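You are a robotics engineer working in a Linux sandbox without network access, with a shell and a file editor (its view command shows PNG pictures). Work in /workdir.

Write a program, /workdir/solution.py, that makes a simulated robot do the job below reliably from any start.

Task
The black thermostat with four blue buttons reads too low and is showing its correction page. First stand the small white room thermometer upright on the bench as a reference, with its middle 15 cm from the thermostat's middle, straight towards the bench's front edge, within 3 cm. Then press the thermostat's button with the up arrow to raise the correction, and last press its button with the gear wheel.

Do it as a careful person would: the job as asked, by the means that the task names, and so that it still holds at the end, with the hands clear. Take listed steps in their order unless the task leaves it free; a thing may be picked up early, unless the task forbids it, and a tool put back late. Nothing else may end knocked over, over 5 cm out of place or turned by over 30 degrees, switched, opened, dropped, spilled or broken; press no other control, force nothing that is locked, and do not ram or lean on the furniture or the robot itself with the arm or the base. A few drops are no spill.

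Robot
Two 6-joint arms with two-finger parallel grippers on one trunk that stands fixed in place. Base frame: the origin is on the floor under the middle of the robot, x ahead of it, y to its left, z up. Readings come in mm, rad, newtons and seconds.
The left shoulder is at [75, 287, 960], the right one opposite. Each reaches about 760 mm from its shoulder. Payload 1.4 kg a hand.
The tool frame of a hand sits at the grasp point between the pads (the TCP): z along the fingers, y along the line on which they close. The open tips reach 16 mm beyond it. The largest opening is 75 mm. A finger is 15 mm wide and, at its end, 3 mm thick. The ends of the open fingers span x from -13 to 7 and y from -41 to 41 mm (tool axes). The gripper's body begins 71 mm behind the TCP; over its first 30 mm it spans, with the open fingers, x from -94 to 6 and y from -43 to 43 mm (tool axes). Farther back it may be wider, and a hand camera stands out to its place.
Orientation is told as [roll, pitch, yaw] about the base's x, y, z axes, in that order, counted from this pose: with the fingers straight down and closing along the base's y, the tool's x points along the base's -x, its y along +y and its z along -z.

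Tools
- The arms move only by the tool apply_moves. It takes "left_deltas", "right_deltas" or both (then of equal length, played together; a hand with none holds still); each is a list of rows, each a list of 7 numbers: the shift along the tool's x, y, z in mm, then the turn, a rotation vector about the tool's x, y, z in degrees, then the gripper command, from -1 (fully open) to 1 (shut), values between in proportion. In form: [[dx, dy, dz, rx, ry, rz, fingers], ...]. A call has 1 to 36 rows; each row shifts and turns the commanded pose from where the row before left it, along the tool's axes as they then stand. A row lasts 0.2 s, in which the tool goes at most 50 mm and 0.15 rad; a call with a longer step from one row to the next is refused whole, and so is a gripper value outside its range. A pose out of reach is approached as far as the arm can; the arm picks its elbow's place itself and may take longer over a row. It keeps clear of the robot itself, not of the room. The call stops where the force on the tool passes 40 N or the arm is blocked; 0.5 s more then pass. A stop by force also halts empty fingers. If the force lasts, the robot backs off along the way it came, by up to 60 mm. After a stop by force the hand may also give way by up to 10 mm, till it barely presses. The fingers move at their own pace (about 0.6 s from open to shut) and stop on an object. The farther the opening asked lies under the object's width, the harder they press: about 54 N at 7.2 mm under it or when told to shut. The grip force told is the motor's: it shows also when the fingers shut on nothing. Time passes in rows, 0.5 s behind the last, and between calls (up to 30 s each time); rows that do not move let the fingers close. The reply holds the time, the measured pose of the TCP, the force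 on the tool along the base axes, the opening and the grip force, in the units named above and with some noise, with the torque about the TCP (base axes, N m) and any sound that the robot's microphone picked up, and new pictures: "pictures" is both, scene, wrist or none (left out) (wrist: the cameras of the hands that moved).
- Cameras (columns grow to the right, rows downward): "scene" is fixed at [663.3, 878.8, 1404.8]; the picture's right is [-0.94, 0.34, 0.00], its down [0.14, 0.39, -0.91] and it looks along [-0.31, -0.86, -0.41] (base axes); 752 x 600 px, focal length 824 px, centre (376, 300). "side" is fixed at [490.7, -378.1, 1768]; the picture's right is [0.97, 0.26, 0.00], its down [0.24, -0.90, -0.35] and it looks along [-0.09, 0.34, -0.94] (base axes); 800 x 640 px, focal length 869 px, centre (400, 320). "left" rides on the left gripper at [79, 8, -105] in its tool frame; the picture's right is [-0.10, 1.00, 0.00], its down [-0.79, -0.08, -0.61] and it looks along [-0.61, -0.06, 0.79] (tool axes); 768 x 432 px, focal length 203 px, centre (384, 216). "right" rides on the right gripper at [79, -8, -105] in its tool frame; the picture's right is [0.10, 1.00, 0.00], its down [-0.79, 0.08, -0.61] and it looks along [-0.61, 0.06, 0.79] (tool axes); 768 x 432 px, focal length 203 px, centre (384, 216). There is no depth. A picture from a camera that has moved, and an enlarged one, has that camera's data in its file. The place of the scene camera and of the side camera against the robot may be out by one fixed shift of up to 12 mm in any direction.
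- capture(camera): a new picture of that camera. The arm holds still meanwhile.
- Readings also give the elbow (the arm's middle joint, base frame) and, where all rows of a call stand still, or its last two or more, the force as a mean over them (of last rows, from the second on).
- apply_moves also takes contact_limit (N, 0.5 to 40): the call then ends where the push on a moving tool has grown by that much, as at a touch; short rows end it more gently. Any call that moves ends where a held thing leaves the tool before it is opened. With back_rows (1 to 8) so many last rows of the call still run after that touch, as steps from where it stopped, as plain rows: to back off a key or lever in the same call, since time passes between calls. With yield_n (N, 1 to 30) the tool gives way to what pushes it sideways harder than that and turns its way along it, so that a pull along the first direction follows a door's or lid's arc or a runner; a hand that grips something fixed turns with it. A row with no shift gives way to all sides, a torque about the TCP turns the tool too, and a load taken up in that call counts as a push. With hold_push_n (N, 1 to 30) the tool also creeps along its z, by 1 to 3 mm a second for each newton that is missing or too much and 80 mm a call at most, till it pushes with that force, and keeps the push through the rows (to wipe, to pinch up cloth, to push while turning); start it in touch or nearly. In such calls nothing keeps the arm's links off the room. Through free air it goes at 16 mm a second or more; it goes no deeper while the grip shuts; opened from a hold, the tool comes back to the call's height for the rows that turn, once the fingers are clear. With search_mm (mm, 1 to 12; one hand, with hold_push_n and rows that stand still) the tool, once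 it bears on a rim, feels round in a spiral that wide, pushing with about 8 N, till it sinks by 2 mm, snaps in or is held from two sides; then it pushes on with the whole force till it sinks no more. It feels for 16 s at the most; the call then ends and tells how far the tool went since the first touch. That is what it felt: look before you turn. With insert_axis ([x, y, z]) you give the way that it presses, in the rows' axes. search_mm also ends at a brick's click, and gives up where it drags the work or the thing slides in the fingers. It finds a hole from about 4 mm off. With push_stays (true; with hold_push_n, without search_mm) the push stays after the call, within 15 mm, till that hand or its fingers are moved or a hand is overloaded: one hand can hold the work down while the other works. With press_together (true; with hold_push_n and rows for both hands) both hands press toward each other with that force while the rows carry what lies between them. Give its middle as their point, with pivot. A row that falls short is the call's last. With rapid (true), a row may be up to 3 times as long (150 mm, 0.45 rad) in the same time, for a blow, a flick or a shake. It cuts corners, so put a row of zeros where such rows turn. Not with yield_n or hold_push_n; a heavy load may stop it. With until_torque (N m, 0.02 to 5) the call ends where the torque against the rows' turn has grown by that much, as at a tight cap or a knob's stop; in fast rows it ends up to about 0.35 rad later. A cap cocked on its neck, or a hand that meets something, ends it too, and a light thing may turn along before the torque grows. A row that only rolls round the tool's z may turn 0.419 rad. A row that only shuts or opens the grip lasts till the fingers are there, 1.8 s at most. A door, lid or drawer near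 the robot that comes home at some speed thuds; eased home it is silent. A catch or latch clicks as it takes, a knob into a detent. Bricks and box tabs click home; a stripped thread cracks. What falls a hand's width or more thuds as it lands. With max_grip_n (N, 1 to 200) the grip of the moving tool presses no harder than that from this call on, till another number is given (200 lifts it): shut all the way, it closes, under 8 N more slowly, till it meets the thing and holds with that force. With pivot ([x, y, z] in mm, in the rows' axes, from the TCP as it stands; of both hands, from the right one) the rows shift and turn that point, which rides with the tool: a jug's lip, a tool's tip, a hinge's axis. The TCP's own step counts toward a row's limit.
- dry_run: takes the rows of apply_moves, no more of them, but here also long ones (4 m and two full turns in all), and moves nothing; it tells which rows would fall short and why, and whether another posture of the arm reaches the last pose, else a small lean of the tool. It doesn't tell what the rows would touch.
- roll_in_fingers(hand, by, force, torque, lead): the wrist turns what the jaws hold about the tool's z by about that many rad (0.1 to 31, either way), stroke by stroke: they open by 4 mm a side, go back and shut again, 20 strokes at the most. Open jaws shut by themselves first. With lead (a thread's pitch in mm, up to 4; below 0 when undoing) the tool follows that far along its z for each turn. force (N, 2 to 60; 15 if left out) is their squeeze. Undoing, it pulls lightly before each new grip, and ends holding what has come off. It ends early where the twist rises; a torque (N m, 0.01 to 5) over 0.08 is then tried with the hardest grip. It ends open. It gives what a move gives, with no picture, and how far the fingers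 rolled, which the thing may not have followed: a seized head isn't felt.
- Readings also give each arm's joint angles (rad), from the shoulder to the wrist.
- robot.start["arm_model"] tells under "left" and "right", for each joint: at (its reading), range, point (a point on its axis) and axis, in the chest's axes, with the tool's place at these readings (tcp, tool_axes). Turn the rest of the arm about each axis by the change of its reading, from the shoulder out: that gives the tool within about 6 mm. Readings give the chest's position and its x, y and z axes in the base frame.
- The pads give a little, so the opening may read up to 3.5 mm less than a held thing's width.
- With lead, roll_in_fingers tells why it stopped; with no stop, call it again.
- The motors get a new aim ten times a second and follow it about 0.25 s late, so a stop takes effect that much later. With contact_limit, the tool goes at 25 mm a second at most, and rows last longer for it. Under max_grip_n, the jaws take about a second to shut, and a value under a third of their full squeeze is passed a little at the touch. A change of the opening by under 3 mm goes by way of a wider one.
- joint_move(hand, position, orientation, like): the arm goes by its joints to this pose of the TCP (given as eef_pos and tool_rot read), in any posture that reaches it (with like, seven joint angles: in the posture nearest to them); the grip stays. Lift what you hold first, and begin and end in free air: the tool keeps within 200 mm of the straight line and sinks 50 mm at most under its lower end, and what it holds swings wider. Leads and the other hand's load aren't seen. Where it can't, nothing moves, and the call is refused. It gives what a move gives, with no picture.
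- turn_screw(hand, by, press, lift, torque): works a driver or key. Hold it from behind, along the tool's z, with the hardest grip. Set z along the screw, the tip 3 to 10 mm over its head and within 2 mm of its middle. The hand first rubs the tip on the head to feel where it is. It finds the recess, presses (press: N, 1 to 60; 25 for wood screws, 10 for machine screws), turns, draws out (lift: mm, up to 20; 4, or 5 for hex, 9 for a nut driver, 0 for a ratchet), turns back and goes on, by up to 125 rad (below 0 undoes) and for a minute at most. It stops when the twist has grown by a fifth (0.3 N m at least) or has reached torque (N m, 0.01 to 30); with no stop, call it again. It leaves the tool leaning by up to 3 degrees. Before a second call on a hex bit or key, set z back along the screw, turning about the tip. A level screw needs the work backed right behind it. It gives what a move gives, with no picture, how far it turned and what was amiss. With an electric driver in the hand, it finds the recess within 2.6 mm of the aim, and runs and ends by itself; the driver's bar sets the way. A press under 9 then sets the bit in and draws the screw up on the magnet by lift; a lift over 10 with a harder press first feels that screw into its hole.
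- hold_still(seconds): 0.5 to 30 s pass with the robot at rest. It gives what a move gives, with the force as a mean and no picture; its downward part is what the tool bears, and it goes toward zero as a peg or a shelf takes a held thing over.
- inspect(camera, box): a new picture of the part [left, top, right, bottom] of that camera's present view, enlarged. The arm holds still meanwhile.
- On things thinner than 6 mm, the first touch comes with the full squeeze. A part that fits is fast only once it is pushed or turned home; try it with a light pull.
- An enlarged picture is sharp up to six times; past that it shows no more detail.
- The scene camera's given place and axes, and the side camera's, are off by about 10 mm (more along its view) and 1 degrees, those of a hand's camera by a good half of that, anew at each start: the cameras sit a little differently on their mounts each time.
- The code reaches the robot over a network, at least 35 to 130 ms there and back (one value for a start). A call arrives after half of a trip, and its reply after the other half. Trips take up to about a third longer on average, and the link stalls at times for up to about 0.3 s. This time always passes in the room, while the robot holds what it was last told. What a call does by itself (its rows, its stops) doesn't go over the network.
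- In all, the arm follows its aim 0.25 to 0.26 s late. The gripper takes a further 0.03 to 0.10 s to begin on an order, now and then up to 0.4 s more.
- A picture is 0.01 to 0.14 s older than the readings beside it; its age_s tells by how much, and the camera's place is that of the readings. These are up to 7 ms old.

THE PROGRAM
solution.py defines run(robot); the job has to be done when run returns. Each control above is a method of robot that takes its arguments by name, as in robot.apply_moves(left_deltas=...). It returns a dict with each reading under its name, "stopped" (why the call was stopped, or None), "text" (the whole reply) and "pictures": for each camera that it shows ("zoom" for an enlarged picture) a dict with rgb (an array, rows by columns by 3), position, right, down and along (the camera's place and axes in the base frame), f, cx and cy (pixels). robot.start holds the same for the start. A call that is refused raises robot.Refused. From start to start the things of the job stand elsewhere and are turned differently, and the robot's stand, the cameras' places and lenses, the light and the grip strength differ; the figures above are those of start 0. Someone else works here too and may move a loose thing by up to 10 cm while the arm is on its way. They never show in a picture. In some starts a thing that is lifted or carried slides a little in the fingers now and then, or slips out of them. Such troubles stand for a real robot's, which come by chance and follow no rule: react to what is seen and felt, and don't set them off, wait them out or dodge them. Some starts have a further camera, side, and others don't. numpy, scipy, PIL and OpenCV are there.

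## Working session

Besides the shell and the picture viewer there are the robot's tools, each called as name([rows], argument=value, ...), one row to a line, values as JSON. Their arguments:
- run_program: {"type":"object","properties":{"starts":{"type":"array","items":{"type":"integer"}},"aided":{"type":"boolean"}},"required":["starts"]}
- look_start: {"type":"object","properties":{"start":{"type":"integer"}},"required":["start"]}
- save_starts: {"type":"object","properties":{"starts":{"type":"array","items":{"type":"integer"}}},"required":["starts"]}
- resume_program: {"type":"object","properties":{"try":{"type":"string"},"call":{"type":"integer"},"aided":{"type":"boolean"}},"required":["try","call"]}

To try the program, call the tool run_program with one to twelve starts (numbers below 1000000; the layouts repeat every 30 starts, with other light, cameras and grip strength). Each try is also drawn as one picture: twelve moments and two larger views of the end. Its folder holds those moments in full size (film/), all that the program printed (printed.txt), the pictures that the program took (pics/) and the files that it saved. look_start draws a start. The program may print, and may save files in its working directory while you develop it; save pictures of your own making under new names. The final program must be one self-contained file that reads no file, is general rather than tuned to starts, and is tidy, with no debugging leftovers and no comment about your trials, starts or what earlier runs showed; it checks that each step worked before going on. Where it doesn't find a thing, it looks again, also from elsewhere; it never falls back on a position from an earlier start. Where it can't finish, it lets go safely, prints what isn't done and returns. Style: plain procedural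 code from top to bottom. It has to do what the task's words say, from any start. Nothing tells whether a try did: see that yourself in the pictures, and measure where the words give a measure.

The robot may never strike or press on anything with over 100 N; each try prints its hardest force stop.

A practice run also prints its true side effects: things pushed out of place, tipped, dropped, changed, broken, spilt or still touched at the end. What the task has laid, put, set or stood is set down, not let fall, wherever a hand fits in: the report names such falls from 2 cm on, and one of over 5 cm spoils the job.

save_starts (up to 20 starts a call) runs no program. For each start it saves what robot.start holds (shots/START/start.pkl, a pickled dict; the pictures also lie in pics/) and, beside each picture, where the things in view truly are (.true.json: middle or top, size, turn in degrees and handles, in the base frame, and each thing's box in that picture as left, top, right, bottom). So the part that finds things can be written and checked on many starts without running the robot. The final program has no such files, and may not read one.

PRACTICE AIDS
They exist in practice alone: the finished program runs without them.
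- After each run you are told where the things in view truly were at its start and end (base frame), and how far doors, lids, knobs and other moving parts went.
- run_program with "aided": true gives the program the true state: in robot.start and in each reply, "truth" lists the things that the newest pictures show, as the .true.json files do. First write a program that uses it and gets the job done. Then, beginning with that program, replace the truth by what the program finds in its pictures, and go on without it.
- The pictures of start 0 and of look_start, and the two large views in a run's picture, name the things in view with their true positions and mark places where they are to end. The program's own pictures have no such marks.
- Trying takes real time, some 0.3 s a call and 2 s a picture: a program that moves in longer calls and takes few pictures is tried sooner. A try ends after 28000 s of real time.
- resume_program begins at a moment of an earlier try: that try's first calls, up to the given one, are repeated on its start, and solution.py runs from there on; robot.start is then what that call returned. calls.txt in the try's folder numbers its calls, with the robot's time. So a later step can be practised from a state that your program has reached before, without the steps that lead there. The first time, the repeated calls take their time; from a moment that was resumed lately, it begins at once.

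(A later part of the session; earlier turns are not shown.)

```bash
cd /workdir; cat src/00_head.py src/05_debug.py src/10_geom.py src/20_motion.py src/30_camera.py
```

```text
"""Stands the room thermometer 15 cm before the thermostat, then presses its up and gear buttons.

Both things are found by fitting their outlines to the pictures. The fixed cameras give a rough
place; every close move is steered by the camera on the hand. Lengths are in mm, angles in rad.
"""
import itertools
import time
from types import SimpleNamespace

import cv2
import numpy as np
from scipy.ndimage import gaussian_filter1d
from scipy.spatial.transform import Rotation

STEPS = {"stand": "standing the thermometer 15 cm before the thermostat",
         "up": "pressing the up button", "gear": "pressing the gear button"}

X, Y, Z = np.eye(3)
HANDS = ("left", "right")
TOOL_DOWN = np.diag([-1.0, 1.0, -1.0])
JOINTS = [0, 1, 3, 4, 5, 6]
STRAIGHT_ELBOW = 0.5
JOINT_GIVE = np.array([1.0, 1.0, 1.0, 4.0, 8.0, 8.0])
SHOULDER_ALONE = np.array([0.0, 1.0, 0.0, 0.0, 0.0, 0.0])
OPEN, SHUT = -1.0, 1.0
STILL = np.zeros(6)

# Fingertips (tool frame): the rounded corner on the camera's side.
TIP = np.array([3.0, 0.0, 15.5])
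TIP_INSET = 1.83
TIP_BULGE = 0.4

# Thermostat frame: origin between the buttons' tops, x up the display, y to its left, z up.
FACE = -0.9
PANEL_HEIGHT = 57.0
BUTTONS = {"up": np.array([7.6, 25.75, 0.0]), "down": np.array([-7.6, 25.75, 0.0]),
           "gear": np.array([7.6, -25.75, 0.0]), "power": np.array([-7.6, -25.75, 0.0])}
THERMOSTAT_MIDDLE = np.array([0.0, 1.0, -28.0])
THERMOSTAT_BOXES = [((-36, -47, -60), (36, 49, 0)), ((36, -22, -50), (64, 22, -8)), ((-24, -90, -38), (6, -47, -14))]

# Thermometer frame: origin on the bench under its key, x along its width, z up.
METER_HALF = np.array([33.0, 11.0])
METER_TOP = 58.0
METER_ROUND = 3.4
KEY_HALF = np.array([9.0, 5.0])
KEY_TOP = 60.4
MIDDLE_BEHIND_KEY = 5.0
METER_BOXES = [((-33, -11, 0), (33, 11, 61)), ((-28, -25, 0), (28, 25, 4))]
CELL = 1.5

BENCH_BELOW_CHEST = 160.0
TO_GOAL = -150.0 * X
SKEW_LEVER = np.array([85.0, -52.0, 0.0])
MOST_SKEW = 13.0
GRIP_HEIGHT = 36.0
GRIP_FORCE = 25.0
CARRY_HEIGHT = 24.0
HOVER = 6.0
TAP_DEPTH = 36.0
SAFE_HEIGHT = 100.0
import pickle  # DEBUG
np.set_printoptions(suppress=True, precision=2, linewidth=200)  # DEBUG
def note(*words): print(*words, file=open("log.txt", "a"))  # DEBUG
def force(bot, hand): return np.array(bot.readings[hand + "_contact_force"], float)  # DEBUG
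def ang(p): return Rotation.from_matrix(p.rot).as_euler("xyz", degrees=True)  # DEBUG
def dump(*things): pickle.dump(things, open("dump.pkl", "ab"))  # DEBUG
# ---------------------------------------------------------------- geometry

def unit(v):
    return v / np.maximum(np.linalg.norm(v, axis=-1, keepdims=True), 1e-12)


def turn(rotvec):
    return Rotation.from_rotvec(rotvec).as_matrix()


def turn_between(a, b):
    """The rotation vector, in the base frame, that takes orientation a to b."""
    return Rotation.from_matrix(b @ np.swapaxes(a, -1, -2)).as_rotvec()


def heading(pose):
    return np.arctan2(pose.rot[1, 0], pose.rot[0, 0])


def flat(v):
    return np.asarray(v, float) * [1, 1, 0]


def corners(xs, ys, zs):
    return np.array(list(itertools.product(xs, ys, zs)), float)


def grid(*axes):
    """All combinations of the given angles (degrees), one array (rad) for each."""
    return [np.radians(g.ravel()) for g in np.meshgrid(*axes, indexing="ij")]


def hand_parts(width):
    """The hand as convex point sets in the tool frame: two fingers, then the body."""
    fingers = []
    for side in (-1, 1):
        inner = side * width / 2
        fingers.append(np.vstack([
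            corners((-10, 4), (inner, inner + side * 2.5), (16,)),
            corners((-52, 6), (inner, inner + side * 11), (-26,)),
            corners((-94, 7), (inner, inner + side * 30), (-62,))]))
    return fingers + [corners((-94, 7), (-50, 50), (-62, -101))]


def hand_points(width):
    """Points on the hand and its camera, for clearance checks. The fingertips come first."""
    left, right, body = hand_parts(width)
    camera = corners((67, 91), (-20, 20), (-117, -93))
    ribs = [(f[i] + f[i + 4]) / 2 for f in (left, right) for i in range(8)]
    edges = [(a + b) / 2 for a, b in itertools.combinations(body, 2)]
    return np.vstack([left[:4], right[:4], left[4:], right[4:], ribs, body, edges, camera])


def placed(points, pos, rot):
    """Tool-frame points in the base frame, for one pose or many."""
    return np.asarray(pos)[..., None, :] + points @ np.swapaxes(rot, -1, -2)


def gap_to(points, pose, boxes):
    """The least distance from each set of points to the boxes that make up a thing."""
    local = (points - pose.pos) @ pose.rot
    return np.min([np.linalg.norm(local - np.clip(local, *box), axis=-1).min(-1) for box in boxes], 0)


# ---------------------------------------------------------------- kinematics

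def arm_model(start, hand):
    given = start["arm_model"][hand]
    chest, axes = np.array(start["chest position"]), np.array(start["chest axes"])
    return SimpleNamespace(
        at=np.array(given["at"])[JOINTS],
        limits=np.array(given["range"])[JOINTS],
        points=chest + np.array(given["point"])[JOINTS] @ axes,
        axes=unit(np.array(given["axis"])[JOINTS] @ axes),
        tcp=chest + np.array(given["tcp"]) @ axes,
        rot=Rotation.from_matrix((np.array(given["tool_axes"]) @ axes).T).as_matrix(),
        bend=np.eye(3))


def forward(arm, angles):
    """Tool positions and orientations, and the joints' points and axes, for rows of angles."""
    rot = np.tile(np.eye(3), (len(angles), 1, 1))
    shift = np.zeros((len(angles), 3))
    points, axes = [], []
    for i, (point, axis) in enumerate(zip(arm.points, arm.axes)):
        points.append(rot @ point + shift)
        axes.append(rot @ axis)
        rot = rot @ turn(np.outer(angles[:, i] - arm.at[i], axis))
        shift = points[-1] - rot @ point
    return rot @ arm.tcp + shift, rot @ arm.rot @ arm.bend, np.stack(points, 1), np.stack(axes, 1)


def inverse(arm, pos, rot):
    """Joint angles for many tool poses, and the room left to the nearest limit (-1 out of reach).

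    The elbow's room counts half, since a nearly straight elbow adds little reach.
    """
    pos, rot = np.reshape(pos, (-1, 3)), np.reshape(rot, (-1, 3, 3))
    low, high = arm.limits.T.copy()
    low[2] = STRAIGHT_ELBOW
    bearing = [np.arctan2(*(p - arm.points[0]).T[1::-1]) for p in (pos, arm.points[3])]
    angles = np.tile([0.0, 0.7, 1.3, 0.7, np.pi / 2, 0.0], (len(pos), 1))
    angles[:, 0] = arm.at[0] + (bearing[0] - bearing[1]) * arm.axes[0, 2]
    for _ in range(25):
        now, now_rot, points, axes = forward(arm, angles)
        error = np.hstack([(pos - now) / 200, turn_between(now_rot, rot)])
        jacobian = np.concatenate([np.cross(axes, now[:, None] - points) / 200, axes], 2)
        normal = jacobian @ jacobian.transpose(0, 2, 1) + 1e-3 * np.eye(6)
        step = np.linalg.solve(normal, jacobian @ error[..., None])[..., 0]
        step /= np.maximum(1, np.abs(step).max(1, keepdims=True) / 0.4)
        angles = np.clip(angles + step, low, high)
    room = np.minimum((angles - low) * [1, 1, 0.5, 1, 1, 1], high - angles).min(1)
    return angles, np.where(np.linalg.norm(error, axis=1) < 5e-3, room, -1.0)
# ---------------------------------------------------------------- moving

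def tool_pose(bot, hand):
    """The TCP as read, and the hand's orientation with the bend that the readings don't show."""
    rot = Rotation.from_euler("xyz", bot.readings[hand + "_tool_rot"]).as_matrix() @ TOOL_DOWN
    return np.array(bot.readings[hand + "_eef_pos"], float), rot @ bot.arms[hand].bend


def learn_bend(bot, hand, seen, correction):
    """Takes a turn that sets a seen thing right as the hand's bend; gives the thing's mended pose."""
    pos, rot = tool_pose(bot, hand)
    bend = bot.arms[hand].bend @ rot.T @ correction @ rot
    note("  bend", hand, Rotation.from_matrix(bend).as_rotvec(degrees=True))  # DEBUG
    if Rotation.from_matrix(bend).magnitude() > 0.21:
        return seen
    bot.arms[hand].bend = bend
    return SimpleNamespace(pos=pos + correction @ (seen.pos - pos), rot=correction @ seen.rot)


def play(bot, hand, rows, **options):
    """Plays rows of shift and turn with the hand's present grip; tells whether they all ran."""
    rows = (np.reshape(rows, (-1, 3)) @ bot.arms[hand].bend.T).reshape(-1, 6).tolist()
    for first in range(0, len(rows), 36):
        part = [row + [bot.grip[hand]] for row in rows[first:first + 36]]
        reply = bot.robot.apply_moves(**{hand + "_deltas": part}, **options)
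        bot.readings.update(reply)
        bot.clicks += reply["text"].count("click")
        for line in reply["text"].splitlines():  # DEBUG
            if not line.startswith(("left_", "right_", "t:", "chest")) and "joints allow" not in line: note("  !!", reply["t"], line)  # DEBUG
        if reply["stopped"] or "out of reach" in reply["text"]:
            return False
    return True


def rows_through(bot, hand, poses, step):
    """Rows that lead from the present pose through the given ones, `step` mm a row at most."""
    pos, rot = tool_pose(bot, hand)
    rows = []
    for next_pos, next_rot in poses:
        rotvec = rot.T @ turn_between(rot, next_rot)
        count = int(max(np.linalg.norm(next_pos - pos) / step, np.linalg.norm(rotvec) * 250 / step)) + 1
        for i in range(count):
            shift = (rot @ turn(rotvec * i / count)).T @ (next_pos - pos) / count
            rows.append(np.r_[shift, np.degrees(rotvec / count)])
        pos, rot = next_pos, next_rot
    return rows


def go(bot, hand, poses, step):
    return play(bot, hand, rows_through(bot, hand, poses, step) + [STILL])


def move(bot, hand, pos, rot, via=(), step=25.0, within=6.0):
    """Goes along straight lines to a pose and trims what the soft joints leave over."""
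    if inverse(bot.arms[hand], pos, rot)[1][0] <= 0:
        return False
    poses = [*via, (pos, rot)]
    for _ in range(4):
        if not go(bot, hand, poses, step):
            return False
        now, now_rot = tool_pose(bot, hand)
        if np.linalg.norm((now - pos) * [1, 1, 0.6]) < within and np.linalg.norm(turn_between(now_rot, rot)) < 0.04:
            return True
        poses = poses[-1:]
    return np.linalg.norm(now - pos) < within + 10


def rise(bot, hand, height):
    """Lifts the hand straight up, or up and back where the arm is too stretched for that."""
    pos, rot = tool_pose(bot, hand)
    ends = pos + height * Z + np.outer([0, 15, 30, 50], unit(flat(bot.arms[hand].points[0] - pos)))
    room = inverse(bot.arms[hand], ends, [rot] * len(ends))[1]
    return go(bot, hand, [(ends[np.minimum(room, 0.08).argmax()], rot)], 14.0)


def swing(bot, hand, pos, rot):
    """Goes to a pose by turning the joints evenly, with the whole hand kept over the things."""
    arm = bot.arms[hand]
    now, now_rot = tool_pose(bot, hand)
    begin = np.array(bot.readings[hand + "_joint angles"])[JOINTS]
    end, room = inverse(arm, pos, rot)
    if room[0] <= 0:
        return False
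    share = np.linspace(0, 1, int(np.abs(end - begin).max() / 0.1) + 2)[:, None]
    path, rots, _, _ = forward(arm, begin + share * (end - begin))
    path += (1 - share) * (now - path[0])
    lowest = placed(hand_points(bot.readings[hand + "_width"]), path, rots)[..., 2].min(1)
    path[:, 2] += np.maximum(0, bot.bench + SAFE_HEIGHT - lowest)
    return move(bot, hand, pos, rot, via=list(zip(path, rots)))


def stroke(bot, hand, give):
    """The row that sends the fingertips 1 mm lower, each joint turning by its lever times its `give`."""
    _, _, points, axes = forward(bot.arms[hand], np.array(bot.readings[hand + "_joint angles"])[None, JOINTS])
    pos, rot = tool_pose(bot, hand)
    levers = np.cross(axes[0], pos + rot @ TIP - points[0])[:, 2]
    angles = -levers * give / (levers ** 2 @ give)
    return np.r_[angles @ np.cross(axes[0], pos - points[0]) @ rot, np.degrees(angles @ axes[0]) @ rot]


def set_grip(bot, hand, grip, **options):
    bot.grip[hand] = grip
    play(bot, hand, [STILL] * 3, **options)
    return bot.readings[hand + "_width"]


def leaning(bearing, lean, roll):
    """Orientations whose fingers lean from straight down towards a bearing, rolled about z."""
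    parts = [np.multiply.outer(a, axis) for a, axis in ((bearing, Z), (lean, -Y), (roll, Z))]
    return turn(parts[0]) @ turn(parts[1]) @ TOOL_DOWN @ turn(parts[2])


def bearing_of(bot, hand, point):
    offset = point - bot.arms[hand].points[0]
    return np.arctan2(offset[1], offset[0])


def park(bot, hand):
    """Draws a hand back beside its own shoulder, out of the way of the other and of the cameras."""
    shoulder = bot.arms[hand].points[0]
    bearing = np.sign(shoulder[1]) * 0.6
    pos = shoulder + turn(Z * bearing) @ [270, 0, 90]
    if np.linalg.norm(tool_pose(bot, hand)[0] - pos) < 60:
        return True
    return swing(bot, hand, pos, leaning(bearing, 0.2, 0.0))
# ---------------------------------------------------------------- cameras

def camera_axes(view):
    return np.array([view["right"], view["down"], view["along"]])


def project(view, points):
    local = (points - view["position"]) @ camera_axes(view).T
    return local[..., :2] / np.maximum(local[..., 2:], 1e-3) * view["f"] + [view["cx"] - 0.5, view["cy"] - 0.5]


def rays(view, pixels):
    slope = (np.asarray(pixels, float) - [view["cx"] - 0.5, view["cy"] - 0.5]) / view["f"]
    return unit(np.concatenate([slope, np.ones_like(slope[..., :1])], -1) @ np.linalg.inv(camera_axes(view)).T)


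def on_level(view, pixels, height):
    way = rays(view, pixels)
    return view["position"] + way * (height - view["position"][2]) / np.minimum(way[..., 2:], -1e-3)


def pixels_per_mm(view, point):
    return view["f"] / max((point - view["position"]) @ view["along"], 1.0)


def sample(image, pixels):
    table = pixels.astype(np.float32).reshape(len(pixels), -1, 2)
    values = cv2.remap(image, table, None, cv2.INTER_LINEAR, borderMode=cv2.BORDER_REPLICATE)
    return values.reshape(pixels.shape[:-1] + image.shape[2:])


def in_picture(view, pixels, margin=0):
    size = np.array(view["rgb"].shape[1::-1])
    return ((pixels >= margin) & (pixels <= size - 1 - margin)).all(-1)


def camera_mount(bot, hand):
    view = bot.views[hand]
    pos, rot = tool_pose(bot, hand)
    return SimpleNamespace(pos=rot.T @ (view["position"] - pos), axes=camera_axes(view) @ rot, known=False)


def located(bot, camera, view):
    """A view with the hand camera's place taken from its mount, and the hand's outline masked."""
    view = dict(view, hidden=np.zeros(view["rgb"].shape[:2], np.uint8))
    view.update({key: np.array(view[key], float) for key in ("position", "right", "down", "along")})
    if camera in HANDS:
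        pos, rot = tool_pose(bot, camera)
        view["position"] = pos + rot @ bot.mounts[camera].pos
        view["right"], view["down"], view["along"] = bot.mounts[camera].axes @ rot.T
        for part in hand_parts(bot.readings[camera + "_width"]):
            outline = cv2.convexHull(project(view, placed(part, pos, rot)).astype(np.int32))
            cv2.fillConvexPoly(view["hidden"], outline, 1)
            cv2.polylines(view["hidden"], [outline], True, 1, int(view["f"] / 50) + 1)
    return view


def is_seen(view, pixels):
    return in_picture(view, pixels, 3) & (sample(view["hidden"], pixels) == 0)


def look(bot, camera):
    reply = bot.robot.capture(camera=camera)
    bot.readings.update(reply)
    return located(bot, camera, reply["pictures"][camera])


def zoom(bot, camera, point, radius):
    """An enlarged view of what lies within `radius` of a point, or None if it is out of view."""
    view = located(bot, camera, bot.views[camera])
    centre = project(view, point)
    if not in_picture(view, centre):
        return None
    size = np.array(view["rgb"].shape[1::-1])
    half = size / 2 * np.clip(2 * radius * pixels_per_mm(view, point) / size[1], 1 / 6, 1)
    centre = np.clip(centre, half, size - half)
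    reply = bot.robot.inspect(camera=camera, box=[int(round(v)) for v in (*(centre - half), *(centre + half))])
    bot.readings.update(reply)
    return located(bot, camera, reply["pictures"]["zoom"])


def finger_apex(view, grey, tip, inside):
    """The pixel where a dark finger ends against the bench, near its expected place, or None."""
    scale = pixels_per_mm(view, tip)
    expected, seed = project(view, np.array([tip, inside]))
    rows, columns = np.indices(grey.shape)
    near = np.hypot(columns - expected[0], rows - expected[1]) < 32 * scale
    body = near & (np.hypot(columns - seed[0], rows - seed[1]) < 10 * scale)
    if not body.any():
        return None
    dark = np.percentile(grey[body], 15)
    light = np.percentile(grey[near & (rows < expected[1])], 35)
    if light < 1.35 * dark:
        return None
    mask = cv2.morphologyEx((near & (grey < (dark + light) / 2)).astype(np.uint8), cv2.MORPH_OPEN, np.ones((3, 3)))
    labels = cv2.connectedComponents(mask)[1]
    finger = labels == np.bincount(labels[body], minlength=2)[1:].argmax() + 1
    if not finger.any():
        return None
    top = rows[finger].min()
    widths = [finger[min(top + int(depth * scale), len(finger) - 1)].sum() / scale for depth in (3, 8)]
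    if not (3.5 < widths[0] < 9 and widths[0] + 1.5 < widths[1] < 16):
        return None
    return np.array([columns[finger & (rows < top + 0.35 * scale)].mean(), top - 0.5])


def camera_offset(bot, hand, view, grey):
    """How far the hand camera sits from its given place, judged by the open fingertips, or None."""
    pos, rot = tool_pose(bot, hand)
    across, offsets = [], []
    for side in (-1, 1):
        tip = TIP + Y * side * (bot.readings[hand + "_width"] / 2 + TIP_INSET)
        apex = finger_apex(view, grey, pos + rot @ tip, pos + rot @ (tip + [-14, side * 2, -26]))
        if apex is None:
            return None
        way = rays(view, apex) @ rot
        across.append(np.eye(3) - np.outer(way, way))
        offsets.append(across[-1] @ (tip - bot.mounts[hand].pos))
    across, offsets = np.vstack(across), np.concatenate(offsets)
    offset = np.linalg.lstsq(across, offsets, rcond=None)[0]
    note("  offset", hand, offset.round(2), np.abs(across @ offset - offsets).max().round(2))  # DEBUG
    fits = np.abs(across @ offset - offsets).max() < 1.2 and np.linalg.norm(offset) < 20
    return offset if fits else None


def calibrate(bot, hand, spot):
    """Finds the camera's true place on the hand by viewing the fingertips against the bench.

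    The fingers stay put in the picture while the bench goes by, so taking the lightest of
    several pictures wipes out dark things behind them.
    """
    lightest, last = 0.0, None
    for shift in ((0, 0), (-25, 20), (20, -25), (-45, -30), (-10, 70), (-10, -70), (-70, 10)):
        aim = spot + [*shift, 0]
        rot = leaning(bearing_of(bot, hand, aim), 0.15, 0.0)
        sight = rot @ unit(TIP - bot.mounts[hand].pos)
        swing(bot, hand, aim + sight * 150 / sight[2], rot)
        pos, rot = tool_pose(bot, hand)
        view = zoom(bot, hand, pos + rot @ (TIP - 8 * Z), 36)
        grey = cv2.GaussianBlur(view["rgb"].mean(2).astype(np.float32), (0, 0), 1.0)
        frame = (view["f"], view["cx"], view["cy"])
        if last is None or frame != last[0]:
            lightest = 0.0
        lightest = np.maximum(lightest, grey)
        offset = camera_offset(bot, hand, view, lightest)
        if offset is not None and last is not None and last[1] is not None and np.linalg.norm(offset - last[1]) < 0.8:
            bot.mounts[hand].pos = bot.mounts[hand].pos + offset
            bot.mounts[hand].known = True
            return
        last = frame, offset
```

```bash
cd /workdir; cat src/40_panel.py src/50_meter.py src/55_survey.py
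```

```text
# ---------------------------------------------------------------- fitting outlines

def rounded_rectangle(centre, half, radius, step, axes=(X, Y)):
    """Points on the outline, with their tangents and outward normals."""
    points, normals = [], []
    for side in range(4):
        out = np.array([np.cos(side * np.pi / 2), np.sin(side * np.pi / 2)])
        along = np.array([-out[1], out[0]])
        reach, length = half[side % 2], half[1 - side % 2] - radius
        for s in spaced(2 * length, step):
            points.append(out * reach + along * (2 * s - 1) * length)
            normals.append(out)
        for s in spaced(radius * np.pi / 2, step):
            normals.append(out * np.cos(s * np.pi / 2) + along * np.sin(s * np.pi / 2))
            points.append(out * (reach - radius) + along * length + radius * normals[-1])
    normals, axes = np.array(normals), np.array(axes)
    return centre + np.array(points) @ axes, normals[:, ::-1] * [-1, 1] @ axes, normals @ axes


def spaced(length, step):
    count = int(round(length / step))
    return (np.arange(count) + 0.5) / max(count, 1)


def edge_frames(view, pose, points, tangents, normals):
    """Where model edges lie in a view: pixels, directions along them and outward across them."""
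    pixels = project(view, placed(points, pose.pos, pose.rot))
    along = unit(project(view, placed(points + 0.2 * tangents, pose.pos, pose.rot)) - pixels)
    across = along[:, ::-1] * [1, -1]
    outward = project(view, placed(points + 0.2 * normals, pose.pos, pose.rot)) - pixels
    return pixels, along, across * np.where((outward * across).sum(1) < 0, -1, 1)[:, None]


def profiles(image, pixels, along, across, offsets, spread):
    lines = pixels[:, None] + offsets[:, None] * across[:, None]
    return np.mean([sample(image, lines + k * spread * along[:, None]) for k in (-1, 0, 1)], 0)


def strongest(response, offsets, reach):
    """The place and height of each row's best peak, with near peaks preferred."""
    weighted = response * np.exp(-0.5 * (offsets / reach) ** 2)
    weighted[:, np.abs(offsets) > reach + 1] = -np.inf
    rows, best = np.arange(len(response)), np.clip(weighted.argmax(1), 1, len(offsets) - 2)
    before, peak, after = (response[rows, best + k] for k in (-1, 0, 1))
    fine = np.clip(0.5 * (before - after) / np.minimum(before - 2 * peak + after, -1e-6), -1, 1)
    return offsets[best] + fine * (offsets[1] - offsets[0]), peak


def solve_pose(view, pose, prior, slack, points, targets, across, noise):
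    """Moves a pose so that its edge points meet their targets; outliers count little."""
    pos, rot = pose.pos, pose.rot
    for _ in range(4):
        arms = points @ rot.T
        pixels = project(view, arms + pos)
        errors = ((targets - pixels) * across).sum(1)
        moves = [np.cross(axis, arms) for axis in (X, Y, Z)] + [X, Y, Z]
        jacobian = np.stack([((project(view, arms + pos + 1e-3 * m) - pixels) * across).sum(1) / 1e-3
                             for m in moves], 1)
        weights = 1 / (noise * (1 + (errors / noise) ** 2)) ** 2
        pull = np.r_[turn_between(rot, prior.rot), prior.pos - pos] / np.square(slack)
        normal = jacobian.T @ (weights[:, None] * jacobian) + np.diag(1 / np.square(slack))
        step = np.linalg.solve(normal, jacobian.T @ (weights * errors) + pull)
        pos, rot = pos + step[3:], turn(step[:3]) @ rot
    return SimpleNamespace(pos=pos, rot=rot)


# ---------------------------------------------------------------- the thermostat

def panel_edges():
    """The display's and the buttons' outlines, then the thin white line round them."""
    parts = [rounded_rectangle([-0.05, 0, FACE], (7.27, 15.33), 2.0, 1.5)]
    parts += [rounded_rectangle(button + FACE * Z, (4.05, 4.05), 4.05, 1.5) for button in BUTTONS.values()]
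    parts += [rounded_rectangle([0.12, -0.14, FACE], (14.55, 32.5), 2.5, 2.0)]
    points, tangents, normals = (np.concatenate(column) for column in zip(*parts))
    return points, tangents, normals, np.repeat(np.arange(6), [len(part[0]) for part in parts])


def fit_panel(view, guess):
    """The thermostat's pose from a guess within a few mm, with the share of edges that fit."""
    points, tangents, normals, part = panel_edges()
    blue = cv2.GaussianBlur(view["rgb"][..., 2].astype(np.float32), (0, 0), 0.7)
    pose, scale = guess, pixels_per_mm(view, guess.pos)
    for reach in scale * np.array([3, 3, 2, 1.5, 1, 0.6, 0.4]):
        pixels, along, across = edge_frames(view, pose, points, tangents, normals)
        offsets = np.arange(-np.ceil(reach) - 4, np.ceil(reach) + 4.1, 0.5)
        lines = profiles(blue, pixels, along, across, offsets, 1.5)
        response = np.where(part[:, None] == 5, -25 * gaussian_filter1d(lines, 2.5, order=2),
                            -5 * gaussian_filter1d(lines, 2.0, order=1))
        found, strength = strongest(response, offsets, reach)
        towards = unit(view["position"] - pose.pos) @ pose.rot
        seen = is_seen(view, pixels) & ((part % 5 == 0) | (normals @ towards > -0.3))
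        use = seen & (strength > 8)
        targets = pixels + found[:, None] * across
        pose = solve_pose(view, pose, guess, [0.1, 0.1, 0.2, 20, 20, 20],
                          points[use], targets[use], across[use], max(0.7, reach / 2))
    errors = ((targets - project(view, placed(points, pose.pos, pose.rot))) * across).sum(1)
    good = use & (np.abs(errors) < max(1.0, 0.12 * scale))
    pose.quality = good.sum() / max(seen.sum(), 90)
    return pose


def blue_patches(view):
    """The pixels of each lit blue patch, the largest first."""
    red, green, blue = np.moveaxis(view["rgb"].astype(np.float32), 2, 0)
    mask = ((blue - red > 70) & (blue > 160) & (green > 0.52 * blue)).astype(np.uint8)
    _, labels, stats, _ = cv2.connectedComponentsWithStats(mask)
    order = [k for k in np.argsort(-stats[:, 4]) if k and stats[k, 4] >= 6]
    return [np.argwhere(labels == k)[:, ::-1] for k in order[:5]]


def display_guess(view, pixels):
    """A level pose that shows the display as this patch; the patch's size gives the distance."""
    square = pixels[:, None] + corners((-0.5, 0.5), (-0.5, 0.5), (0,))[:, :2]
    ground = on_level(view, square.reshape(-1, 2), view["position"][2] - 200)
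    centre, sides, angle = cv2.minAreaRect(ground[:, :2].astype(np.float32))
    centre = np.array([*centre, ground[0, 2]])
    scale = np.sqrt(30.6 * 14.5 / (sides[0] * sides[1]))
    yaw = np.radians(angle + (90 if sides[0] > sides[1] else 0))
    return SimpleNamespace(pos=view["position"] + scale * (centre - view["position"]) - FACE * Z, rot=turn(Z * yaw))


def face_patch(view, pose, centre, half, per_mm):
    """A part of the thermostat's face, seen square on and upright."""
    down, right = np.meshgrid(*(np.arange(-h * per_mm, h * per_mm + 1) / per_mm for h in half), indexing="ij")
    points = centre - down[..., None] * X - right[..., None] * Y
    pixels = project(view, pose.pos + points @ pose.rot.T)
    return sample(view["rgb"].astype(np.float32), pixels), is_seen(view, pixels)


def icon_match(view, pose):
    """How well the signs on the buttons agree with two arrows, a gear wheel and a power sign."""
    down, right = np.mgrid[-15:16, -15:16] / 5
    radius = np.hypot(down, right)
    arrow = (np.abs(right) < (down + 2.4) / 2) & (down < 1.0 + 0.4 * np.abs(right))
    signs = {"up": arrow, "down": arrow[::-1], "gear": (radius > 1.1) & (radius < 2.4),
             "power": (np.abs(radius - 2.2) < 0.25) | ((np.abs(right) < 0.2) & (down < 0))}
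    total = 0.0
    for name, sign in signs.items():
        patch, seen = face_patch(view, pose, BUTTONS[name], (3, 3), 5)
        use = seen & (radius < 2.7)
        if use.sum() > 400 and patch[..., 0][use].std() > 1:
            total += np.corrcoef(cv2.GaussianBlur(sign.astype(float), (0, 0), 1.5)[use], patch[..., 0][use])[0, 1]
    return total


def panel_in(view, expected=None):
    """The thermostat's pose in an enlarged view, or None."""
    if view is None:
        return None
    guesses = [] if expected is None else [expected]
    for pixels in blue_patches(view)[:1]:
        if expected is not None:
            centre = rays(view, cv2.minAreaRect(pixels.astype(np.float32))[0])
            distance = np.linalg.norm(expected.pos - view["position"])
            guesses.append(SimpleNamespace(pos=view["position"] + distance * centre - FACE * Z, rot=expected.rot))
        guesses.append(display_guess(view, pixels))
    best = None
    for guess in guesses:
        pose = fit_panel(view, guess)
        if 0.3 < pose.quality < 0.85:
            pose = fit_panel(view, pose)
        if pose.rot[2, 2] > 0.9 and (best is None or pose.quality > best.quality):
            best = pose
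        if best is not None and best.quality > 0.8:
            break
    note("  panel", best and round(best.quality, 2))  # DEBUG
    if best is None or best.quality < 0.55:
        return None
    turned = SimpleNamespace(pos=best.pos, rot=best.rot @ turn(Z * np.pi))
    if expected is None:
        lead = icon_match(view, best) - icon_match(view, turned)
    else:
        lead = best.rot[:, 0] @ expected.rot[:, 0]
    if abs(lead) < 0.7:
        return None
    return best if lead > 0 else fit_panel(view, turned)


def find_panel(bot, camera):
    """Looks for the thermostat all over one camera's view; gives its pose or None."""
    view = look(bot, camera)
    for pixels in blue_patches(view):
        guess = display_guess(view, pixels)
        if not (0 < guess.pos[0] < 1200 and abs(guess.pos[1]) < 900 and 400 < guess.pos[2] < 1150):
            continue
        pose = panel_in(zoom(bot, camera, guess.pos, 55))
        if pose is not None:
            return pose
    return None
# ---------------------------------------------------------------- the thermometer

def meter_edges(eye):
    """The outlines of the key, the top, the uprights and the ends' feet, seen from a point of its frame."""
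    key, key_tangents, key_normals = rounded_rectangle(METER_TOP * Z, KEY_HALF, 1.9, 1.5)
    key[:, 2] += (KEY_TOP - METER_TOP) * (((eye - key) * key_normals).sum(1) < 0)
    half, top = METER_HALF - METER_ROUND, METER_TOP - METER_ROUND
    rim, rim_tangents, rim_sides = rounded_rectangle(top * Z, half, 0.0, 2.0)
    posts = corners((-half[0], half[0]), (-half[1], half[1]), np.arange(10, top - 2, 3.0))
    feet = corners((-half[0], half[0]), np.arange(-7, 8), (METER_ROUND,))
    cores, tangents = np.vstack([rim, posts, feet]), np.vstack([rim_tangents, posts * 0 + Z, feet * 0 + Y])
    faces = (np.vstack([rim_sides, np.sign(posts) * X, np.sign(feet) * X]),
             np.vstack([rim * 0 + Z, np.sign(posts) * Y, feet * 0 - Z]))
    facing = sum((((eye - cores) * face).sum(1) > METER_ROUND).astype(int) for face in faces)
    crease, contour = unit(sum(faces) * [1, 1, 0.35]), unit(np.cross(tangents, eye - cores))
    contour *= np.sign((contour * crease).sum(1))[:, None]
    points = cores + METER_ROUND * np.where(facing[:, None] == 2, crease, contour)
    normals = np.where(facing[:, None] == 2, faces[0] - faces[1], contour)
    part = np.repeat([0, 1, 2], [len(key), len(rim), len(posts) + len(feet)])
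    shown = np.r_[np.full(len(key), True), facing > 0]
    return (np.vstack([key, points])[shown], np.vstack([key_tangents, tangents])[shown],
            np.vstack([key_normals, normals])[shown], part[shown])


def log_grey(view, blur):
    return cv2.GaussianBlur(np.log(view["rgb"].mean(2, dtype=np.float32) + 10), (0, 0), blur)


def fit_meter(view, guess, tilt):
    """The thermometer's pose from a near guess, with the share of its edges that fit."""
    pose, scale = guess, pixels_per_mm(view, guess.pos + METER_TOP * Z)
    grey = log_grey(view, max(0.6, 0.3 * scale))
    for reach in (5, 4, 3, 3, 2, 2, 1.5):
        points, tangents, normals, part = meter_edges((view["position"] - pose.pos) @ pose.rot)
        pixels, along, across = edge_frames(view, pose, points, tangents, normals)
        offsets = np.arange(-reach - 2, reach + 2.1, 0.25)
        slope = 8 * gaussian_filter1d(profiles(grey, pixels, along, across, offsets * scale, 0.8 * scale), 2.0, order=1)
        response = np.select([part[:, None] == 0, part[:, None] == 1], [slope, -slope], np.abs(slope))
        found, strength = strongest(np.sqrt(np.maximum(response, 0)), offsets, reach)
        seen = is_seen(view, pixels)
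        use = seen & (strength ** 2 > np.where(part == 0, 0.06, 0.025))
        targets = pixels + scale * found[:, None] * across
        pose = solve_pose(view, pose, guess, [tilt, tilt, 0.3, 15, 15, 15],
                          points[use], targets[use], across[use], scale * max(1.0, reach / 2))
    errors = ((targets - project(view, placed(points, pose.pos, pose.rot))) * across).sum(1)
    good = use & (np.abs(errors) < 1.3 * scale)
    weights = np.array([2.0, 1.0, 1.0])[part]
    total = max(weights[seen].sum(), 0.7 * weights.sum())
    pose.quality = weights[good].sum() / total
    pose.closeness = (weights / (1 + (errors / (0.7 * scale)) ** 2))[use].sum() / total
    return pose


def patch_mean(image, x, y, half_x=0.0, half_y=0.0):
    """For each cell of a map, the mean over a rectangle that lies (x, y) mm from it."""
    size = 2 * round(half_x / CELL) + 1, 2 * round(half_y / CELL) + 1
    return np.roll(cv2.blur(image, size), (-round(y / CELL), -round(x / CELL)), (0, 1))


def top_score(top, key, bench_grey):
    """How much each cell looks like a grey key amid a white top that runs along the map's rows.

    Glare may leave only the key's outline dark, so dark lines are thickened first.
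    """
    key = cv2.erode(key, np.ones((3, 3)))
    keys = np.array([patch_mean(key, x, 0, 3, 4.5) for x in (-6, 0, 6)])
    whites = np.array([patch_mean(top, x, y, 4.5, 1.5) for x in (-24, 24) for y in (-4.5, 4.5)])
    rims = []
    for side in (-1, 1):
        step = np.clip(top - patch_mean(top, 0, side * 7.5), -0.1, 0.1)
        rims += [patch_mean(step, x, side * 7.5, 6, 0) for x in (-22.5, 22.5)]
        step = np.clip(top - patch_mean(top, side * 10.5, 0), -0.1, 0.1)
        rims.append(patch_mean(step, side * 27, 0, 0, 6))
    white = whites.mean(0)
    contrast = whites.min(0) - keys.max(0)
    flaws = 2 * np.ptp(whites, axis=0) + np.maximum(white - keys.min(0) - 0.8, 0) + np.maximum(bench_grey - white, 0)
    return np.minimum(8 * contrast, np.minimum(4 * contrast, 0.3) + 4 * np.mean(rims, 0) + 2 * np.min(rims, 0) - flaws)


def key_candidates(view, centre, radius, count):
    """Upright poses round a point of the bench at which the thermometer's top seems to lie."""
    steps = np.arange(-radius - 40, radius + 41, CELL)
    ground = centre + np.stack([*np.meshgrid(steps, steps), np.zeros((len(steps),) * 2)], -1)
    grey = log_grey(view, max(0.4, 0.5 * pixels_per_mm(view, centre)))
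    pixels = [project(view, ground + height * Z) for height in (METER_TOP - 0.5, KEY_TOP - 1.3)]
    layers = [sample(grey, p) for p in pixels]
    seen = is_seen(view, pixels[1]) & (np.linalg.norm(ground - centre, axis=2) < radius)
    if not seen.any():
        return []
    bench_grey = np.median(layers[0][seen])
    best, yaws = np.full(seen.shape, -9.0, np.float32), np.zeros(seen.shape)
    for yaw in np.arange(0, 180, 7.5):
        spin = cv2.getRotationMatrix2D(((len(steps) - 1) / 2,) * 2, yaw, 1)
        score = top_score(*(cv2.warpAffine(layer, spin, seen.shape) for layer in layers), bench_grey)
        score = cv2.warpAffine(score, spin, seen.shape, flags=cv2.WARP_INVERSE_MAP | cv2.INTER_LINEAR)
        yaws[score > best] = np.radians(yaw)
        best = np.maximum(best, score)
    best[~seen] = -9
    found = []
    while len(found) < count and best.max() > 0.4:
        cell = np.unravel_index(best.argmax(), best.shape)
        found.append(SimpleNamespace(pos=ground[cell], rot=turn(Z * yaws[cell]), score=best.max()))
        best[np.linalg.norm(ground - ground[cell], axis=2) < 20] = -9
    return found


def best_fit(view, guesses, tilt):
    """The best of the fits from several guesses, or None if none is a standing thermometer."""
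    fits = [fit_meter(view, guess, tilt) for guess in guesses]
    pose = fit_meter(view, max(fits, key=lambda fit: fit.closeness), tilt)
    note("  meter", pose.quality.round(2), pose.closeness.round(2), pose.pos, ang(pose))  # DEBUG
    dump(view, pose, guesses[len(guesses) // 2])  # DEBUG
    return pose if pose.quality > 0.78 and pose.rot[2, 2] > 0.97 else None


def near_guesses(view, pose, steps):
    """A pose shifted by these steps each way across the line of sight."""
    return [SimpleNamespace(pos=pose.pos + right * view["right"] + down * view["down"], rot=pose.rot)
            for right in steps for down in steps]


def under_top(pose):
    """A fitted pose set upright under its top, which a fit tells far better than the tilt."""
    return SimpleNamespace(pos=pose.pos + METER_TOP * (pose.rot[:, 2] - Z), rot=turn(Z * heading(pose)))


def note_back(bot, view, meter):
    """Keeps which way the thermometer's back faces, if a broad side is in view: the front has digits."""
    eye = (view["position"] - meter.pos) @ meter.rot
    side = np.sign(eye[1])
    face = corners(range(-22, 23, 2), (side * METER_HALF[1],), range(26, 45, 2)).reshape(23, 10, 3)
    pixels = project(view, meter.pos + face @ meter.rot.T)
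    if side * unit(eye - face.mean((0, 1)))[1] > 0.13 and is_seen(view, pixels).all():
        has_digits = np.abs(np.diff(sample(log_grey(view, 0.7), pixels), axis=0)).mean() > 0.03
        bot.back = meter.rot[:, 1] * (-side if has_digits else side)
        note("  BACK", bot.back)  # DEBUG


def middle_of(bot, meter):
    """The point of the bench under the thermometer's middle; its foot sticks out at the back."""
    return meter.pos + MIDDLE_BEHIND_KEY * meter.rot[:, 1] * np.round(meter.rot[:, 1] @ bot.back)


def find_meter(bot, camera, centre, radius):
    """The pose of the upright thermometer within `radius` of a point of the bench, or None."""
    for guess in key_candidates(look(bot, camera), centre, radius, 5):
        close = zoom(bot, camera, guess.pos + 35 * Z, 55)
        pose = close and best_fit(close, near_guesses(close, guess, (-3, 0, 3)), 0.04 if camera in HANDS else 0.02)
        if pose and pose.quality + guess.score > 1.4:
            note_back(bot, close, pose)
            return under_top(pose)
    return None


def follow_meter(bot, hand, meter):
    """Sees the thermometer anew close to where it was; gives its pose or None."""
    view = zoom(bot, hand, meter.pos + 35 * Z, 75)
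    if view is None:
        return None
    guesses = near_guesses(view, meter, range(-24, 25, 8)) + key_candidates(view, meter.pos, 45, 2)
    pose = best_fit(view, guesses, 0.04)
    return pose and under_top(pose)
# ---------------------------------------------------------------- looking round

def goal_of(panel):
    """The point of the bench where the thermometer's middle is to stand.

    A thermostat that sits askew has been pulled aside by its leads. The aim then takes up to
    MOST_SKEW of the tolerance, so as to suit its undisturbed place as well as its present one.
    """
    skew = SKEW_LEVER * heading(panel) + TO_GOAL[0] * flat(panel.rot[:, 2])
    skew *= MOST_SKEW / max(np.linalg.norm(skew), MOST_SKEW)
    return flat(panel.pos + panel.rot @ THERMOSTAT_MIDDLE) + TO_GOAL + skew + Z * (panel.pos[2] - PANEL_HEIGHT)


def fixed_cameras(bot):
    return [camera for camera in ("side", "scene") if camera in bot.views]


def first_found(finds):
    return next((found for found in finds if found is not None), None)


def take_up(bot, hand):
    """Makes one hand the working one, with its fingers open and its camera calibrated."""
    for other in HANDS:
        if other != hand:
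            park(bot, other)
    bot.hand = hand
    if bot.grip[hand] != OPEN:
        set_grip(bot, hand, OPEN)
    if bot.panel is not None and not bot.mounts[hand].known:
        calibrate(bot, hand, goal_of(bot.panel))


def bring_into_view(bot, hand, points, distance):
    """Holds the hand so that its camera looks steeply at the points, past the open fingers."""
    centre, mount = points.mean(0), bot.mounts[hand]
    bearing, lean, roll, aside = grid(range(-45, 46, 15), range(0, 51, 10), range(-60, 61, 30), (5, 15, 25))
    rots = leaning(bearing + bearing_of(bot, hand, centre), lean, roll)
    sights = np.einsum("nij,nj->ni", rots, np.stack([-np.sin(aside), 0 * aside, np.cos(aside)], 1))
    eyes = centre - distance * sights
    pos = eyes - rots @ mount.pos
    ways = (points - eyes[:, None]) @ rots
    passing = mount.pos + ways * (TIP[0] - mount.pos[0]) / np.minimum(ways[..., :1], -1e-3)
    free = (passing[..., 2] > 35) | ((np.abs(passing[..., 1]) < 28) & (passing[..., 2] > -45))
    free &= ways[..., 0] < 0.1 * ways[..., 2]
    low = placed(hand_points(75.0), pos, rots)[..., 2].min(1) < bot.bench + SAFE_HEIGHT
    room = inverse(bot.arms[hand], pos, rots)[1]
    score = 2 * free.mean(1) - sights[:, 2] + np.minimum(room, 0.3) - 0.1 * np.abs(roll) - 0.1 * np.abs(bearing)
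    score[low | (room < 0.1)] = -np.inf
    best = score.argmax()
    note("  view", hand, free.mean(1)[best], sights[best], room[best].round(2), pos[best])  # DEBUG
    return np.isfinite(score[best]) and swing(bot, hand, pos[best], rots[best])


def sweep(bot, find):
    """Carries each hand's camera over its part of the bench until `find(hand, point)` gives something."""
    for hand in HANDS:
        take_up(bot, hand)
        side = np.sign(bot.arms[hand].points[0, 1])
        for x, y in ((480, 80), (480, 280), (640, 250), (620, 40)):
            point = np.array([x, side * y, bot.bench])
            if bring_into_view(bot, hand, point + corners((-50, 50), (-90, 90), (30,)), 330):
                found = find(hand, point)
                if found is not None:
                    return found
    return None


def search(bot, find):
    """Looks with the fixed cameras, again with the arms out of the way, then with the hands' cameras."""
    def from_afar():
        return first_found(find(camera, np.array([550.0, 0.0, bot.bench])) for camera in fixed_cameras(bot))

    found = from_afar()
    if found is None:
        for hand in HANDS:
            park(bot, hand)
        found = from_afar()
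    return found or sweep(bot, find)


def onto_bench(bot, camera, pose, height):
    """Slides a pose along a fixed camera's line of sight, which is its least sure direction, to the bench."""
    if pose is not None and camera not in HANDS and abs(pose.pos[2] - height - bot.bench) < 70:
        eye = np.array(bot.views[camera]["position"], float)
        pose.pos = eye + (pose.pos - eye) * (bot.bench + height - eye[2]) / (pose.pos[2] - eye[2])
    return pose


def note_panel(bot, camera, panel):
    """Keeps the newest pose of the thermostat.

    A fixed camera tells best how it is turned; a hand's view that disagrees shows that hand's bend.
    """
    if panel is None:
        return None
    if camera not in HANDS:
        bot.panel_rot = panel.rot
    elif bot.panel_rot is not None:
        panel = learn_bend(bot, camera, panel, bot.panel_rot @ panel.rot.T)
    bot.panel = onto_bench(bot, camera, panel, PANEL_HEIGHT)
    bot.bench = bot.panel.pos[2] - PANEL_HEIGHT
    note("PANEL", camera, panel.pos, ang(panel), "goal", goal_of(panel))  # DEBUG
    return bot.panel


def search_panel(bot):
    return search(bot, lambda camera, _: note_panel(bot, camera, find_panel(bot, camera)))


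def search_meter(bot):
    """Finds the thermometer anywhere on the bench and, if a fixed camera tells, which way it faces."""
    def find(camera, point):
        return onto_bench(bot, camera, find_meter(bot, camera, point, 200 if camera in HANDS else 450), 0)

    bot.back = np.zeros(3)
    meter = search(bot, find)
    for camera in reversed(fixed_cameras(bot)):
        if meter is not None and not bot.back.any():
            find_meter(bot, camera, meter.pos, 70)
    return meter


def survey(bot, hand):
    """Views the thermostat and the place before it with a hand's camera; tells whether it was seen."""
    for distance in (270, 340, 300):
        take_up(bot, hand)
        points = np.vstack([placed(corners((-15, 15), (-33, 33), (0,)), bot.panel.pos, bot.panel.rot),
                            goal_of(bot.panel) + corners((-25, 25), (-25, 25), (0, 60))])
        if bring_into_view(bot, hand, points, distance):
            first_found(note_panel(bot, camera, find_panel(bot, camera)) for camera in fixed_cameras(bot))
            if note_panel(bot, hand, find_panel(bot, hand)):
                return True
        if distance == 340 and search_panel(bot) is None:
            break
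    return False
```

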